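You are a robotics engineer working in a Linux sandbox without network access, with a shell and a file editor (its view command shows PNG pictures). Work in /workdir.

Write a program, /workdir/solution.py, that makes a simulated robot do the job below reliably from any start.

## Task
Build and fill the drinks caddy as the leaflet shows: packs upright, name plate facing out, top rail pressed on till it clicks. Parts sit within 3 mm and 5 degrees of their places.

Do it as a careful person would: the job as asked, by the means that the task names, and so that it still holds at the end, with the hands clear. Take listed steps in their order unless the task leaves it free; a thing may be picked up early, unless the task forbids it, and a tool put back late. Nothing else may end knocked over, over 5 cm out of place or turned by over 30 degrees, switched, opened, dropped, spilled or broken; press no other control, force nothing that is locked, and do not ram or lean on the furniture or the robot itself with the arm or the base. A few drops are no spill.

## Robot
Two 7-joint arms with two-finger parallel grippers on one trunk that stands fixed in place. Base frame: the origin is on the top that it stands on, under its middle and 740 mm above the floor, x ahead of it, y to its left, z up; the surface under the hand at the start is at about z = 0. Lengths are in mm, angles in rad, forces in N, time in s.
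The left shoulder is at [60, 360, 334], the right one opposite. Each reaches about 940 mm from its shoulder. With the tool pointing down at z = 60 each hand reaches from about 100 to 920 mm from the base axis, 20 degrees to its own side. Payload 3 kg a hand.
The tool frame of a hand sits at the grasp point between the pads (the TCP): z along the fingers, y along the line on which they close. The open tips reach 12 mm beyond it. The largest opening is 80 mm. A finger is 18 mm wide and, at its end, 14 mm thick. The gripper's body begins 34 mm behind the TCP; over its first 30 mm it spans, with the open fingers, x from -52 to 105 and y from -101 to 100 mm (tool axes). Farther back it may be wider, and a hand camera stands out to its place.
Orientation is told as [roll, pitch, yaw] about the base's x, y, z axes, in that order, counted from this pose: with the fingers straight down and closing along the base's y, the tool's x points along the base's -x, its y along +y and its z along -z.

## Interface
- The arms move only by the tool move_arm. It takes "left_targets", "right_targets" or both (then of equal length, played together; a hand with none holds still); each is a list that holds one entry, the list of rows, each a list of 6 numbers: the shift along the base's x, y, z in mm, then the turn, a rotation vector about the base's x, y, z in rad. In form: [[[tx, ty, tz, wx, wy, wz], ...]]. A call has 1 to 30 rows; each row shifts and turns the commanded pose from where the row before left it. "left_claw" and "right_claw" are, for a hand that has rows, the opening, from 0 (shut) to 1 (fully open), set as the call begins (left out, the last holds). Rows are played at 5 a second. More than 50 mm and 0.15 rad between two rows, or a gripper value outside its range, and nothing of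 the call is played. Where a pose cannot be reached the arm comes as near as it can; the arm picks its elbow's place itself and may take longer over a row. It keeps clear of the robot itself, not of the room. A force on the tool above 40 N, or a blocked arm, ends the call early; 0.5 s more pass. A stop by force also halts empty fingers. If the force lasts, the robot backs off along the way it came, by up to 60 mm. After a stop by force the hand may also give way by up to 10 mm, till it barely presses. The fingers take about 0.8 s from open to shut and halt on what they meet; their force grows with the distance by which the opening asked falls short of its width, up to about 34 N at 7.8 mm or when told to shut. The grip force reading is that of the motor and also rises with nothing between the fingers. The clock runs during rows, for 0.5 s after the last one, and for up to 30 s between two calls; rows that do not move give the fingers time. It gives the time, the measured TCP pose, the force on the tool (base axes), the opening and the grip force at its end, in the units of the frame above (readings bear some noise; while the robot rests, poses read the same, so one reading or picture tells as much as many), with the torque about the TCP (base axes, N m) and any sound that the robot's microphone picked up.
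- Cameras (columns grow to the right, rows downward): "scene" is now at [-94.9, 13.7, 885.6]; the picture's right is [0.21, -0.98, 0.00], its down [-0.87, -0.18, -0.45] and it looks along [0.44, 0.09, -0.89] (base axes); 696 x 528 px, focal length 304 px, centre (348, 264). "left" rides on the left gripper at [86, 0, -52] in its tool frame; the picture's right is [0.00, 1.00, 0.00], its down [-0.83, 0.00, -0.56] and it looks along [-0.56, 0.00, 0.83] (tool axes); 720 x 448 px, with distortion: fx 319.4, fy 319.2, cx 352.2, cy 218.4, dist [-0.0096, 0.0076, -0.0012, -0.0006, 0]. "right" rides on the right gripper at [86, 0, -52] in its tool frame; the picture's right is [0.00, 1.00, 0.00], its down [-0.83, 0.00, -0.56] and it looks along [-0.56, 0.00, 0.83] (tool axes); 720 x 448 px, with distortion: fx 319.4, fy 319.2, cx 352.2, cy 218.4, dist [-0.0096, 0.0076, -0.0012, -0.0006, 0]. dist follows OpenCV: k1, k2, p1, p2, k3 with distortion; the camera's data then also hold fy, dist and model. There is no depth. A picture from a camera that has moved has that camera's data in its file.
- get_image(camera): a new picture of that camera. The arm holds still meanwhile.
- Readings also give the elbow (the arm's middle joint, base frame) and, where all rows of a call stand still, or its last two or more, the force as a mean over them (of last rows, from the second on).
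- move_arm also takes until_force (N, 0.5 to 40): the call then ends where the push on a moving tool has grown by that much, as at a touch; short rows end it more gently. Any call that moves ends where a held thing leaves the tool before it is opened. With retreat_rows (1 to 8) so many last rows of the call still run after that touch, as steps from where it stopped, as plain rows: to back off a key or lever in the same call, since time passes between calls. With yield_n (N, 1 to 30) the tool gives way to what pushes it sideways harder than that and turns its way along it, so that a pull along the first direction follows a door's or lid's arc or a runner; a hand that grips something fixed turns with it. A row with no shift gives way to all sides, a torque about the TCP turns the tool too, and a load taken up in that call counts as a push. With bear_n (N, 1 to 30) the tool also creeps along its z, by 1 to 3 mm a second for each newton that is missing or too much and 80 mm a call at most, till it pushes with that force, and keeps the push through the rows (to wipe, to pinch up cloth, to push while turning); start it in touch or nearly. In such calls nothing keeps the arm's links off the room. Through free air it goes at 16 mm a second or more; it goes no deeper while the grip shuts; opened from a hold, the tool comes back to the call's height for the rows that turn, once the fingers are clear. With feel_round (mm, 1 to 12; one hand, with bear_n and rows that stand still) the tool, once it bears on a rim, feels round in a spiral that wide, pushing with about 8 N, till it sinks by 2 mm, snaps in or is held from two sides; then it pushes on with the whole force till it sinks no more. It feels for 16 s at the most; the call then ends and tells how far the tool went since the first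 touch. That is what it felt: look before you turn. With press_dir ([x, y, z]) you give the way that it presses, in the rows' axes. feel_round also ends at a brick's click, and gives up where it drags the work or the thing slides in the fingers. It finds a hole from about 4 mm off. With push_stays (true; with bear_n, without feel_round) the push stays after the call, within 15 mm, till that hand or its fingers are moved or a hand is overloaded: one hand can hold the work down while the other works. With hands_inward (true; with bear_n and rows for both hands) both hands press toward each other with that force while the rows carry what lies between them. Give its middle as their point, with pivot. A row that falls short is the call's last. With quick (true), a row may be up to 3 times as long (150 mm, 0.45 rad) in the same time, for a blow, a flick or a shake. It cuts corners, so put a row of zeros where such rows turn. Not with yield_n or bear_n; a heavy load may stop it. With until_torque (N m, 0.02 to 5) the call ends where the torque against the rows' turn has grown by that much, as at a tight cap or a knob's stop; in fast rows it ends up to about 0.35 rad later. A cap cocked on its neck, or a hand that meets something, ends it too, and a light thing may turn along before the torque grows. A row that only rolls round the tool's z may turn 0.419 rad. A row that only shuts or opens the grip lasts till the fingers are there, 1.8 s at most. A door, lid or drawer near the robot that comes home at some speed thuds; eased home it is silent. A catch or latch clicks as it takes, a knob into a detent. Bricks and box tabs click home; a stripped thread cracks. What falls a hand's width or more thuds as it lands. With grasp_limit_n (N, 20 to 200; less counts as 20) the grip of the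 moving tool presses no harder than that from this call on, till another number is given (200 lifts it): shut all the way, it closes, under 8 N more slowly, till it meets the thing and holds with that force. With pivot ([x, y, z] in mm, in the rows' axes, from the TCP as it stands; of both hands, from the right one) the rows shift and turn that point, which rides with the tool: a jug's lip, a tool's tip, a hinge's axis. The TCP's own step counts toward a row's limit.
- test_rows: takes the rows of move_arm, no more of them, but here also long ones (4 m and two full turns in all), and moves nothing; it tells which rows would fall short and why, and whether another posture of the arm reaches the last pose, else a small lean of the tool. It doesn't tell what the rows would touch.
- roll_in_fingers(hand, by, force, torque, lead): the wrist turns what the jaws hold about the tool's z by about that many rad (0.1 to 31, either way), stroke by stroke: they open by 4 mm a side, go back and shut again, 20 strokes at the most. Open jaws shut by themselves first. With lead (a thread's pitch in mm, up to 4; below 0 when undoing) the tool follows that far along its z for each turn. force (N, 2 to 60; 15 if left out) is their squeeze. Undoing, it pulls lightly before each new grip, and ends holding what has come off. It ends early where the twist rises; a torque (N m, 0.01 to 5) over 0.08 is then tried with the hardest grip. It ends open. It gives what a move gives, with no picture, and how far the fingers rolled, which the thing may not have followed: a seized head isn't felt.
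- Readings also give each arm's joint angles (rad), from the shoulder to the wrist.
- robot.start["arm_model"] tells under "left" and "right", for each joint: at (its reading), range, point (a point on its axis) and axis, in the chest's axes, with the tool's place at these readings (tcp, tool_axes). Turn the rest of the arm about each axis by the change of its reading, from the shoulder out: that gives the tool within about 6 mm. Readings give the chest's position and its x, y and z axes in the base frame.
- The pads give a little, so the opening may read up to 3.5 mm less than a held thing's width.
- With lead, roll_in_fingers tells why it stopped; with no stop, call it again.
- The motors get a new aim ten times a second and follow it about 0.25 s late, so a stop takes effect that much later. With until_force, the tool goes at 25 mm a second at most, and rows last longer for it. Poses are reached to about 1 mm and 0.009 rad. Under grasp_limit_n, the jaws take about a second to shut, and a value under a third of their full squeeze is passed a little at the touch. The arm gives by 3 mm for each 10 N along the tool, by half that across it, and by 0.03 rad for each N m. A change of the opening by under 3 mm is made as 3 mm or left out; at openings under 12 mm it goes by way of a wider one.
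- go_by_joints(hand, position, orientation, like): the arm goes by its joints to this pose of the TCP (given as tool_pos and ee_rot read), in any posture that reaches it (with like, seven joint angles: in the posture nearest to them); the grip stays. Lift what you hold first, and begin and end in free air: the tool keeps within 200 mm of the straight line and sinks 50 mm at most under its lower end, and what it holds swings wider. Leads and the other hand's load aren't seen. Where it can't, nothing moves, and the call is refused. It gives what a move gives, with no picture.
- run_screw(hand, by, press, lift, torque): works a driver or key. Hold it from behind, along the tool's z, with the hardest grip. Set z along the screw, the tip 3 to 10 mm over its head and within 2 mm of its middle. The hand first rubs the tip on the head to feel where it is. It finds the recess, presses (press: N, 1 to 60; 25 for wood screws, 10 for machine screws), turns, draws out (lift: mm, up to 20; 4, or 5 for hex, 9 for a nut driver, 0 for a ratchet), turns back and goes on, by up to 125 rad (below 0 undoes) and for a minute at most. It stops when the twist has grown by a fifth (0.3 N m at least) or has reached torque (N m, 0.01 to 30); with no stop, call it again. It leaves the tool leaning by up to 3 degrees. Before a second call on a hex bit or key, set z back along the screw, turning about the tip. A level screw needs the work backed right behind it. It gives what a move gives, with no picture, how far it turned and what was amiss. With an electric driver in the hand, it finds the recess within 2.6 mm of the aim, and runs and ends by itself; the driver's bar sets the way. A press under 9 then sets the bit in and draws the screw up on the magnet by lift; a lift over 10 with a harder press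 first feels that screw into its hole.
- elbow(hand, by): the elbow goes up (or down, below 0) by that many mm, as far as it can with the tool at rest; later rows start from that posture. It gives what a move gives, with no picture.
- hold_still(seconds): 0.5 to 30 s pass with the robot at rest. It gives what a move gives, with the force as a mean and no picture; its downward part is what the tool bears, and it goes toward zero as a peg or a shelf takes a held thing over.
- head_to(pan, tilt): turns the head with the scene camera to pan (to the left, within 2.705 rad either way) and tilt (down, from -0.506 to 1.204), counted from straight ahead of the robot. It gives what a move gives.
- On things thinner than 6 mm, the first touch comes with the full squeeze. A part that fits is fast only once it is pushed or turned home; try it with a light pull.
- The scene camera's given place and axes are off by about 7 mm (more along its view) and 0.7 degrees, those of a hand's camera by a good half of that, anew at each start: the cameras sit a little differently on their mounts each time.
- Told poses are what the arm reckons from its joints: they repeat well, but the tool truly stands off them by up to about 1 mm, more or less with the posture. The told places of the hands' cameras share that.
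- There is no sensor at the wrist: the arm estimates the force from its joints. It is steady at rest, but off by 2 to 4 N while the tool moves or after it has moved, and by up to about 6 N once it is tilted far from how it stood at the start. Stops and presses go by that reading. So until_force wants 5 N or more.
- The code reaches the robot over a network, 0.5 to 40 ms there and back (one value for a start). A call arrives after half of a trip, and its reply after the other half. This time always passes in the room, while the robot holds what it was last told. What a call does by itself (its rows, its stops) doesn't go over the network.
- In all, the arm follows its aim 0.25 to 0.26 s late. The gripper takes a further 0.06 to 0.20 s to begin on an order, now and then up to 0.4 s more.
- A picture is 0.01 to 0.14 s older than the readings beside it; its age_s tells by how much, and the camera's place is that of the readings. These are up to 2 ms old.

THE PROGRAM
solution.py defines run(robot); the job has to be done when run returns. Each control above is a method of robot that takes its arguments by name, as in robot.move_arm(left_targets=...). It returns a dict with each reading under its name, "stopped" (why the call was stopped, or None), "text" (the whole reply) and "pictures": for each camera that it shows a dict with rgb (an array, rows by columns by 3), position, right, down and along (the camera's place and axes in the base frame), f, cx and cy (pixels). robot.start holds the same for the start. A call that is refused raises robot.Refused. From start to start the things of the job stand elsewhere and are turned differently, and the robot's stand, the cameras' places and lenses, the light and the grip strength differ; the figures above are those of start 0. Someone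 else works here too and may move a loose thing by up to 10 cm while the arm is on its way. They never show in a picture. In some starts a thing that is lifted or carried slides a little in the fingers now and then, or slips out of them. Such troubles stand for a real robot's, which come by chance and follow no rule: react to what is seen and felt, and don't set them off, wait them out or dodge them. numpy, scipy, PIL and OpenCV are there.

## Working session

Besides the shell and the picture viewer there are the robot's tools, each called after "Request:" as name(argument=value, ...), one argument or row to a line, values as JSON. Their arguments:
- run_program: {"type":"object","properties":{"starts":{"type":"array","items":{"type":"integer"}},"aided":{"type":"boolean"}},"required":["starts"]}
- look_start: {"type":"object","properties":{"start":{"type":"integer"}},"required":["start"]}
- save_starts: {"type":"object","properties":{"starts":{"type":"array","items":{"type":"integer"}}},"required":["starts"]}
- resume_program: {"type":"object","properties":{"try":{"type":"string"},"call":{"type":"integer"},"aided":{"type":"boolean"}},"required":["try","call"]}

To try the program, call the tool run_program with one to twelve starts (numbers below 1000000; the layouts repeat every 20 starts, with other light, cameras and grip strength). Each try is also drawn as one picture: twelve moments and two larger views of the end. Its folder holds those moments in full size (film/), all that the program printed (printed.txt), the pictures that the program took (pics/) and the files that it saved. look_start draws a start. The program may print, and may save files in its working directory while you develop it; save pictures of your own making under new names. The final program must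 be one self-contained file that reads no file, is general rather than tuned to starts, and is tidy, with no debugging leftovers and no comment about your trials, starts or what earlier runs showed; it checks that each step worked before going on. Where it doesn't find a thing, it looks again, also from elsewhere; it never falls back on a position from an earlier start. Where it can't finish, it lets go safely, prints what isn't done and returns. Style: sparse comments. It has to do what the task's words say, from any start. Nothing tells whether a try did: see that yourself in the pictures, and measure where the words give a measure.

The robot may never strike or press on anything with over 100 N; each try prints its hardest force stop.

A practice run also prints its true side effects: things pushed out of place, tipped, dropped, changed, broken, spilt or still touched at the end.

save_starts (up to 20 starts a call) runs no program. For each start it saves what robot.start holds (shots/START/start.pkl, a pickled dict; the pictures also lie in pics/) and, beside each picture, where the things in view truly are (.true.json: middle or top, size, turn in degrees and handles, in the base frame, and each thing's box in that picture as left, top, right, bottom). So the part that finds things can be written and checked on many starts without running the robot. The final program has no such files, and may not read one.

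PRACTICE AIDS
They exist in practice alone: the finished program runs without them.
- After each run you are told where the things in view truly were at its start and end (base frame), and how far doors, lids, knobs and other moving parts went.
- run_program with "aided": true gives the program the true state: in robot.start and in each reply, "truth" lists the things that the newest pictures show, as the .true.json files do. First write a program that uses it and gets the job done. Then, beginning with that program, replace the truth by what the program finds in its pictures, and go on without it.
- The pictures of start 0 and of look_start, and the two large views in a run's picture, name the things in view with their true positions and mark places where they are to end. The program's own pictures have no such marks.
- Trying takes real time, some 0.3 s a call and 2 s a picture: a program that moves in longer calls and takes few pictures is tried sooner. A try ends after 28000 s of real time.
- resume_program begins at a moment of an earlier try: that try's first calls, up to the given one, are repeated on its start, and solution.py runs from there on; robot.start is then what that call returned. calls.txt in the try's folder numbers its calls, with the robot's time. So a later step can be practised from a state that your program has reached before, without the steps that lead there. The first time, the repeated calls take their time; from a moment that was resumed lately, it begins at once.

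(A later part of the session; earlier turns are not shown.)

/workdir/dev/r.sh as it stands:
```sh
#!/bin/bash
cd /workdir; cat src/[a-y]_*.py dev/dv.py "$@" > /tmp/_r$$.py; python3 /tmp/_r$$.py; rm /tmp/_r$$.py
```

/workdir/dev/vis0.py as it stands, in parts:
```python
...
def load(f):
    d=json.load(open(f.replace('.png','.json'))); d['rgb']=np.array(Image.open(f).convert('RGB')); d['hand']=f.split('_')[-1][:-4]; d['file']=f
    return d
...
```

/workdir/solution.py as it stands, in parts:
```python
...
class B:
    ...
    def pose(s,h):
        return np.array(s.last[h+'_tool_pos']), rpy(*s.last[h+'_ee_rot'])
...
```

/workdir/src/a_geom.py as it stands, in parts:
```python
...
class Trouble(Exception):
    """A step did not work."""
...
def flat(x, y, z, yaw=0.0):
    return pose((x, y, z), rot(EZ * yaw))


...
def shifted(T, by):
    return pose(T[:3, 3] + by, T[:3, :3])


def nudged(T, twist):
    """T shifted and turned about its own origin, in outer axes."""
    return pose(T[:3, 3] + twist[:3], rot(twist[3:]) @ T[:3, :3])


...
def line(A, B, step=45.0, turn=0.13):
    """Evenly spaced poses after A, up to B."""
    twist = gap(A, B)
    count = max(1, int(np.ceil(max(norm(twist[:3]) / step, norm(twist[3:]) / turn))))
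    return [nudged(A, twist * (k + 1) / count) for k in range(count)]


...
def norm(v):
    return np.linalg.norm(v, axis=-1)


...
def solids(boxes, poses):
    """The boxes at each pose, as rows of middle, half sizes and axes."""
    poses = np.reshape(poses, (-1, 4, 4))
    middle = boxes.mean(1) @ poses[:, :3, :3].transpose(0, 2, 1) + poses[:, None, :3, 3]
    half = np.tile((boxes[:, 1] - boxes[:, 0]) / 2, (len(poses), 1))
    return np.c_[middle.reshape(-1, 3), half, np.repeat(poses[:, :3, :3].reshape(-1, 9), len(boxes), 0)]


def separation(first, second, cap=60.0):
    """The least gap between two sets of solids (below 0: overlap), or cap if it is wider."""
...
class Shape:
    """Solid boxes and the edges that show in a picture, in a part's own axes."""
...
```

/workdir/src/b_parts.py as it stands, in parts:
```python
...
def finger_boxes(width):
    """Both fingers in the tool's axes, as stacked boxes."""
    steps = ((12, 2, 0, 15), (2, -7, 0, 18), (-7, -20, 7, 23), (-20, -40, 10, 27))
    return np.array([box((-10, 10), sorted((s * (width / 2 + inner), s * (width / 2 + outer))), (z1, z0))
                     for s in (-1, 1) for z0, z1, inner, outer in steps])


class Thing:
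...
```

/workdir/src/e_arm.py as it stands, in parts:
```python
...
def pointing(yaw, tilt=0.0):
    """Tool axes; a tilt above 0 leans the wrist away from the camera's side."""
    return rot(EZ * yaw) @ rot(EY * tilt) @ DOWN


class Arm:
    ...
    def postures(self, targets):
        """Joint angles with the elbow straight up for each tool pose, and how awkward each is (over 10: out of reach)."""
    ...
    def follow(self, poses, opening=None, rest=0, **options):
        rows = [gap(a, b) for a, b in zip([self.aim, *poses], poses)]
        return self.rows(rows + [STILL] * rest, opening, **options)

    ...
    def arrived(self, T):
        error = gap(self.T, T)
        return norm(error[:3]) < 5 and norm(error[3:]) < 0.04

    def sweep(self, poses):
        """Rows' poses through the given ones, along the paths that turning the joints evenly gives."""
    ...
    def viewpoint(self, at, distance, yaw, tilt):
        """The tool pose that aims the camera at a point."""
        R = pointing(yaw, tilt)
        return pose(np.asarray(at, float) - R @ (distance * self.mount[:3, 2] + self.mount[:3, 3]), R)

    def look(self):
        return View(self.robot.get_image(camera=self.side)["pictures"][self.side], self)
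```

```bash
cd /workdir && cat > src/f_cell.py <<'E'


# ---------------------------------------------------------------- moving about the table

class Cell:
    """The two arms, what is known to stand round them, and safe ways between poses."""

    def __init__(self, robot):
        self.robot = robot
        self.arms = {side: Arm(robot, side) for side in ("left", "right")}
        self.things, self.parked = [], set()
        unknown = Shape([box((100, 600), (-520, 660), (0, 105))])
        envelope = Shape([box((-330, 330), (-2, 2), (0, 300))])
        self.unseen = [Thing("parts", unknown, np.eye(4)), Thing("leaflet", envelope, leaning(LEAFLET_X, 180))]

    def obstacles(self, skip=()):
        rows = [solids(thing.shape.boxes, thing.T) for thing in self.things + self.unseen if thing not in skip]
        return np.vstack([solids(ROOM, np.eye(4))] + rows)

    def clearance(self, arm, poses, width=80.0):
        """The least gap that the hand and its load leave at these tool poses."""
        moving = [solids(np.vstack([HAND, finger_boxes(arm.width if arm.held else width)]), poses)]
        if arm.held:
            moving.append(solids(arm.held.shape.boxes, np.array(poses) @ inv(arm.grasp)))
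        return separation(np.vstack(moving), self.obstacles([arm.held]))

    def route(self, arm, target):
        """The shortest of a few ways to the target that keeps clear of everything."""
        start, best = arm.aim, (-np.inf, None)
        wanted = min(25, self.clearance(arm, [start]) - 1, self.clearance(arm, [target]) - 1)

        def raised(T, z):
            return shifted(T, EZ * max(z - T[2, 3], 0))

        def ready(T):
            out = T[:2, 3] - arm.shoulder[:2]
            reach = np.clip(norm(out), 380, 520 if T[0, 3] < 400 else 400)
            return pose(np.r_[arm.shoulder[:2] + out * reach / norm(out), 290], pointing(np.arctan2(-T[0, 1], T[1, 1])))

        ways = [[]] + [[raised(start, z), raised(target, z)] for z in (150, 190, 230, 280)]
        ways += [[ready(start), raised(target, 230)], [raised(start, 230), ready(target)], [ready(start), ready(target)]]
        ways += [[raised(start, start[2, 3] + 50), *way, raised(target, target[2, 3] + 50)] for way in ways[-3:]]
        for way in ways:
            way = [T for T in way if min(norm(T - start).max(), norm(T - target).max()) > 1e-6]
            path = arm.sweep([start, *way, target])
            if path is not None:
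                dense = [T for a, b in zip([start, *path], path) for T in line(a, b, 20, 0.08)]
                room = self.clearance(arm, dense)
                if room >= wanted:
                    return path
                best = max(best, (room, path), key=lambda item: item[0])
        if best[0] < min(3, wanted - 2):
            raise Trouble("the %s hand has no clear way" % arm.side)
        return best[1]

    def travel(self, arm, target, opening=None, rest=2):
        for other in self.arms.values():
            if other is not arm and other.side not in self.parked:
                self.park(other)
        self.parked.discard(arm.side)
        self.go(arm, target, opening, rest)

    def go(self, arm, target, opening=None, rest=0):
        arm.follow(self.route(arm, target), opening, rest)
        if not arm.arrived(target):
            raise Trouble("the %s hand fell short" % arm.side)

    def park(self, arm):
        outward = np.sign(arm.shoulder[1])
        self.go(arm, pose(arm.shoulder * (1, 1, 0) + (300, 290 * outward, 290), pointing(0.3 * outward)))
        self.parked.add(arm.side)

    def view(self, arm, T):
        self.travel(arm, T)
        return arm.look()

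    def usable(self, arm, poses, margin=25.0):
        """Those of the poses that the arm reaches with room to spare, the easiest first."""
        cost = arm.postures(poses)[1]
        return [poses[k] for k in np.argsort(cost) if cost[k] < 3 and self.clearance(arm, [poses[k]]) > margin]

    def varied(self, arm, poses, count):
        """A few usable poses that differ most in their axes, in an order that is quick to visit."""
        poses = self.usable(arm, poses)
        chosen = poses[:1]
        while len(chosen) < min(count, len(poses)):
            chosen.append(max(poses, key=lambda T: min(norm(gap(T, other)[3:]) for other in chosen)))
        rolls = arm.postures(chosen)[0][:, 6] if chosen else []
        chosen = [chosen[k] for k in np.argsort(rolls)]
        return chosen[::-1] if chosen and arm.q[6] > np.mean(rolls) else chosen


def leaning(x, y):
    return flat(x, y, 0, -PI / 2) @ pose(R=rot(-EX * LEAFLET_LEAN))
E
cat > dev/run_survey.py <<'E'

import json, time
def run(robot):
    t0=time.time()
    cell=Cell(robot); L,R=cell.arms['left'],cell.arms['right']; truth={}; log=[]
    def note(rep):
        for t in rep.get('truth',[]) if isinstance(rep.get('truth',[]),list) else rep['truth']['things']:
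            truth[t['name']+str([round(c/15) for c in t['centre']])]=t
    note(robot.start)
    def view(arm,T,tag):
        try: cell.travel(arm,T)
        except Trouble as e: print('TROUBLE',tag,e,arm.text[-400:]); return
        rep=robot.get_image(camera=arm.side); note(rep)
        q,c=arm.postures([T])
        print(tag,arm.side,np.round(T[:3,3]),'q',arm.q,'ik',np.round(q[0],2),'cost %.1f'%c[0],'real %.0f'%(time.time()-t0)); log.append(tag)
    base=[t for t in truth.values() if t['name']=='caddy base'][0]['centre']
    for k,(at,d,yaw,tilt) in enumerate([((400,520,0),370,0,.6),((380,200,0),400,-.6,.6),((330,450,30),270,-1.6,.25)]):
        view(L,L.viewpoint(at,d,yaw,tilt),'survey')
    def calib(arm):
        c=[arm.viewpoint((base[0],base[1],18),d,y,t) for y in np.arange(12)*PI/6 for t,d in ((0.7,240),(0.35,240),(-0.05,250))]
        for T in cell.varied(arm,c,6): view(arm,T,'base')
    calib(L); calib(R)
    for k,(at,d,yaw,tilt) in enumerate([((330,60,0),400,.6,.6),((450,-120,0),400,0,.6),((450,-400,0),400,0,.6),((420,-330,20),320,1.6,.1),((380,-170,20),320,3.0,.1),((400,-130,20),300,0,0.1),((400,-100,20),320,-1.2,0.1)]):
        view(R,R.viewpoint(at,d,yaw,tilt),'survey')
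    json.dump(dict(truth=list(truth.values()),log=log,mount={k:a.mount.tolist() for k,a in cell.arms.items()}),open('data.json','w'))
E
cat > dev/mk.sh <<'E'
#!/bin/bash
cd /workdir; cat src/[a-y]_*.py "$@" > solution.py; python3 -m py_compile solution.py
E
chmod +x dev/mk.sh; dev/mk.sh dev/run_survey.py
cat > dev/fake.py <<'E'
class FakeRobot:
    class Refused(Exception): pass
    def __init__(s,n):
        s.start=pickle.load(open(f'shots/{n}/start.pkl','rb')); s.state=dict(s.start); s.rows=0
        s.start['truth']=json.load(open(f'shots/{n}/pics/000_scene.true.json'))['things']
    def move_arm(s,**k):
        for h in ('left','right'):
            if h+'_targets' in k:
                T=pose(s.state[h+'_tool_pos'],Rotation.from_euler('xyz',s.state[h+'_ee_rot']).as_matrix()@DOWN)
                for r in k[h+'_targets'][0]:
                    assert norm(np.array(r[:3]))<=50 and norm(np.array(r[3:]))<=.15,r
                    T=nudged(T,np.array(r)); s.rows+=1
                s.state[h+'_tool_pos']=T[:3,3]; s.state[h+'_ee_rot']=Rotation.from_matrix(T[:3,:3]@DOWN).as_euler('xyz')
        return s.state
    def get_image(s,camera): return s.start
E
cat > /tmp/x.py <<'E'
for n in (0,5,13):
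    r=FakeRobot(n); run(r); print(r.rows)
E
dev/r.sh dev/fake.py dev/run_survey.py /tmp/x.py | cut -c1-40,90-200; rm -f data.json
```

```text
survey left [443. 520. 278.] q [ 0.154  31  0.02  0.    2.16 -0.17  1.54 -0.25] cost 0.0 real 0
survey left [416. 176. 308.] q [ 0.154  51 -0.04  0.    2.14 -0.05  1.63 -0.08] cost 0.0 real 0
TROUBLE survey the left hand has no clea
right_ee_rot: [0.0, 0.0, 0.002]
right_force: [0.0, 0.0, 0.0]
right_torque: [0.0, 0.0, 0.0]
right_width: 80.1
right_finger_force: 0.1
right_joint angles: [0.272, -0.073, 0.09
right_elbow: [114.8, -336.9, 654.8]
chest position: [0.0, -0.1, 334.1]
chest axes: [[1.0, 0.0004, 0.0], [-0.000
head pan, tilt: [0.208, 1.103]
base left [322. 220. 161.] q [ 0.154  0. -0.25  0.    2.88  0.82  0.98  0.59] cost 1.8 real 0
base left [298. 171. 172.] q [ 0.154  0. -0.28  0.    2.81  0.24  0.92  0.41] cost 1.0 real 0
base left [343. 143. 161.] q [ 0.154  0.0.14 0.   2.36 0.06 1.34 0.06] cost 0.0 real 0
base left [292. 167. 172.] q [ 0.154  0. -0.39  0.    2.94 -0.5   0.76 -0.89] cost 2.5 real 0
base left [348. 202. 169.] q [ 0.154  0. -0.34  0.    2.92  0.08  0.59 -2.19] cost 2.2 real 0
base left [347. 140. 169.] q [ 0.154  0. -0.23  0.    2.8   0.01  0.62 -3.02] cost 0.9 real 0
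base right [297. 169. 172.] q [ 0.272 -0 0.32 0.   2.1  0.51 0.78 1.23] cost 0.1 real 0
base right [293. 115. 162.] q [ 0.272 -0 0.18 0.   2.39 1.88 0.27 0.94] cost 1.8 real 0
base right [323. 219. 162.] q [ 0.272 -0 1.02 0.   0.9  0.05 1.92 0.08] cost 1.5 real 0
base right [295. 108. 169.] q [ 0.272 -0   0.16  0.    2.35  0.04  0.59 -0.5 ] cost 0.0 real 0
base right [291. 173. 172.] q [ 0.272 -04  0.35  0.    2.03 -0.45  0.88 -1.07] cost 0.0 real 0
base right [325. 226. 169.] q [ 0.272 -05  0.5   0.    1.8   0.01  0.9  -3.05] cost 0.0 real 0
survey right [365.  83. 309.] q [ 0.272 9  0.36 0.   1.61 0.17 1.75 0.28] cost 0.0 real 0
survey right [ 492. -121.  309.] q [ 0.2[0.41 0.2  0.   1.84 0.23 1.66 0.36] cost 0.0 real 0
survey right [ 492. -401.  309.] q [ 0.2[-0.07  0.06  0.    2.02 -0.04  1.66 -0.06] cost 0.0 real 1
survey right [ 423. -403.  241.] q [ 0.2[-0.09 -0.43  0.    2.78 -0.14  0.79 -1.59] cost 0.7 real 1
survey right [ 452. -180.  241.] q [ 0.2[ 0.44 -0.25  0.    2.63 -0.09  0.68 -2.49] cost 0.0 real 1
survey right [ 336. -131.  223.] q [ 0.2[ 0.67 -0.37  0.    2.75  0.08  0.84  0.61] cost 0.5 real 1
survey right [373. -32. 241.] q [ 0.272 .79 -0.17  0.    2.53  0.14  0.74  1.89] cost 1.4 real 1
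336
survey left [442. 520. 278.] q [ 0.778  31  0.02  0.    2.16 -0.17  1.54 -0.25] cost 0.0 real 0
survey left [415. 176. 308.] q [ 0.778  51 -0.04  0.    2.14 -0.05  1.64 -0.08] cost 0.0 real 0
TROUBLE survey the left hand has no clea
right_ee_rot: [0.005, -0.002, -0.005]
right_force: [0.0, 0.0, 0.0]
right_torque: [0.0, 0.0, 0.0]
right_width: 79.9
right_finger_force: 0.0
right_joint angles: [-0.309, -0.565, 0.0
right_elbow: [-32.8, -325.0, 644.8]
chest position: [-0.0, 0.0, 333.7]
chest axes: [[1.0, 0.0004, 0.0], [-0.000
head pan, tilt: [0.145, 1.15]
base left [235.  91. 172.] q [ 0.778  0. -0.34  0.    2.9   0.54  0.72  0.97] cost 2.0 real 0
base left [289.  89. 161.] q [ 0.778  0.0.06 0.   2.49 0.44 1.21 0.38] cost 0.0 real 0
base left [261.  40. 161.] q [ 0.778  0.  0.19  0.    2.28 -0.02  1.36 -0.02] cost 0.0 real 0
base left [230.  85. 172.] q [ 0.778  0. -0.27  0.    2.81 -0.39  0.84 -0.67] cost 1.0 real 0
base left [286. 120. 169.] q [ 0.778  0. -0.35  0.    2.93  0.09  0.57 -1.89] cost 2.3 real 0
base left [263.  35. 169.] q [ 0.778  0. -0.17  0.    2.74 -0.    0.62 -3.17] cost 0.5 real 0
base right [235.  85. 172.] q [-0.309 -0 0.07 0.   2.46 0.58 0.67 1.18] cost 0.1 real 0
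base right [230.  32. 161.] q [-0.309 -02 -0.05  0.    2.67  2.14  0.27  0.71] cost 2.2 real 0
base right [262. 137. 161.] q [-0.309 -0 0.61 0.   1.63 0.07 1.61 0.09] cost 0.0 real 0
base right [234.  27. 169.] q [-0.309 -05 -0.09  0.    2.68  0.04  0.51 -0.46] cost 0.2 real 0
base right [229.  93. 172.] q [-0.309 -0   0.11  0.    2.37 -0.48  0.8  -0.96] cost 0.0 real 0
base right [262. 143. 169.] q [-0.309 -09  0.24  0.    2.21  0.01  0.75 -3.01] cost 0.0 real 0
survey right [366.  83. 308.] q [-0.309 9  0.36 0.   1.61 0.17 1.75 0.28] cost 0.0 real 1
survey right [ 492. -122.  308.] q [-0.3[0.41 0.2  0.   1.84 0.23 1.66 0.36] cost 0.0 real 1
survey right [ 492. -402.  308.] q [-0.3[-0.08  0.06  0.    2.02 -0.04  1.66 -0.07] cost 0.0 real 1
survey right [ 424. -402.  240.] q [-0.3[-0.08 -0.43  0.    2.77 -0.14  0.79 -1.58] cost 0.7 real 1
survey right [ 452. -179.  240.] q [-0.3[ 0.45 -0.25  0.    2.63 -0.09  0.68 -2.49] cost 0.0 real 1
survey right [ 337. -132.  223.] q [-0.3[ 0.67 -0.37  0.    2.75  0.08  0.84  0.61] cost 0.5 real 1
survey right [372. -33. 240.] q [-0.309 .78 -0.17  0.    2.53  0.14  0.74  1.89] cost 1.3 real 1
335
survey left [443. 520. 278.] q [ 0.134 -31  0.02  0.    2.16 -0.17  1.54 -0.25] cost 0.0 real 0
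survey left [415. 176. 308.] q [ 0.134 -51 -0.04  0.    2.14 -0.05  1.63 -0.08] cost 0.0 real 0
TROUBLE survey the left hand has no clea
right_ee_rot: [0.0, 0.002, 0.0]
right_force: [0.0, 0.0, 0.0]
right_torque: [0.0, 0.0, 0.0]
right_width: 80.0
right_finger_force: 0.1
right_joint angles: [0.141, -0.147, 0.08
right_elbow: [93.8, -347.9, 658.9]
chest position: [-0.0, 0.1, 334.2]
chest axes: [[1.0, 0.0, 0.0], [0.0, 1.0,
head pan, tilt: [0.314, 1.033]
base left [322. 236. 161.] q [ 0.134 -0. -0.26  0.    2.88  0.79  1.    0.57] cost 1.8 real 0
base left [297. 187. 172.] q [ 0.134 -0. -0.31  0.    2.84  0.22  0.93  0.38] cost 1.2 real 0
base left [342. 158. 161.] q [ 0.134 -0.0.12 0.   2.39 0.05 1.33 0.04] cost 0.0 real 0
base left [293. 183. 172.] q [ 0.134 -0. -0.35  0.    2.88 -0.33  0.88 -0.56] cost 1.7 real 0
base left [347. 218. 170.] q [ 0.134 -0. -0.37  0.    2.95  0.07  0.6  -2.23] cost 2.6 real 0
base left [347. 156. 170.] q [ 0.134 -0. -0.26  0.    2.84  0.01  0.61 -3.05] cost 1.2 real 0
base right [232. 188. 169.] q [ 0.141 -08  0.3   0.    2.14 -0.07  0.7   1.33] cost 0.0 real 0
base right [294. 130. 161.] q [ 0.141 -0 0.21 0.   2.35 1.87 0.26 0.96] cost 1.9 real 0
base right [343. 160. 161.] q [ 0.141 -0 0.44 0.   1.96 0.83 1.04 0.88] cost 0.1 real 0
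base right [261. 134. 169.] q [ 0.141 -09  0.19  0.    2.31 -0.01  0.59  0.15] cost 0.0 real 0
base right [288. 188. 172.] q [ 0.141 -05  0.38  0.    1.98 -0.44  0.9  -1.07] cost 0.0 real 0
base right [325. 240. 169.] q [ 0.141 -05  0.53  0.    1.74  0.01  0.92 -3.04] cost 0.0 real 0
survey right [365.  85. 308.] q [ 0.141 9  0.37 0.   1.6  0.17 1.75 0.28] cost 0.0 real 0
survey right [ 493. -119.  308.] q [ 0.1[0.41 0.21 0.   1.83 0.23 1.66 0.36] cost 0.0 real 0
survey right [ 493. -399.  308.] q [ 0.1[-0.07  0.07  0.    2.02 -0.04  1.66 -0.06] cost 0.0 real 0
survey right [ 421. -402.  240.] q [ 0.1[-0.08 -0.44  0.    2.78 -0.14  0.79 -1.58] cost 0.8 real 0
survey right [ 451. -181.  240.] q [ 0.1[ 0.44 -0.25  0.    2.64 -0.09  0.68 -2.49] cost 0.0 real 0
survey right [ 338. -129.  223.] q [ 0.1[ 0.67 -0.36  0.    2.74  0.08  0.83  0.61] cost 0.5 real 0
survey right [375. -33. 240.] q [ 0.141 .78 -0.16  0.    2.53  0.14  0.74  1.88] cost 1.3 real 0
335
```

```bash
cd /workdir && sed -i 's/((330,450,30),270,-1.6,.25)/((340,480,30),290,1.0,.45)/' dev/run_survey.py && dev/r.sh dev/fake.py dev/run_survey.py /tmp/x.py | grep -c TROUBLE; rm -f data.json; dev/mk.sh dev/run_survey.py
```

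```text
0
```

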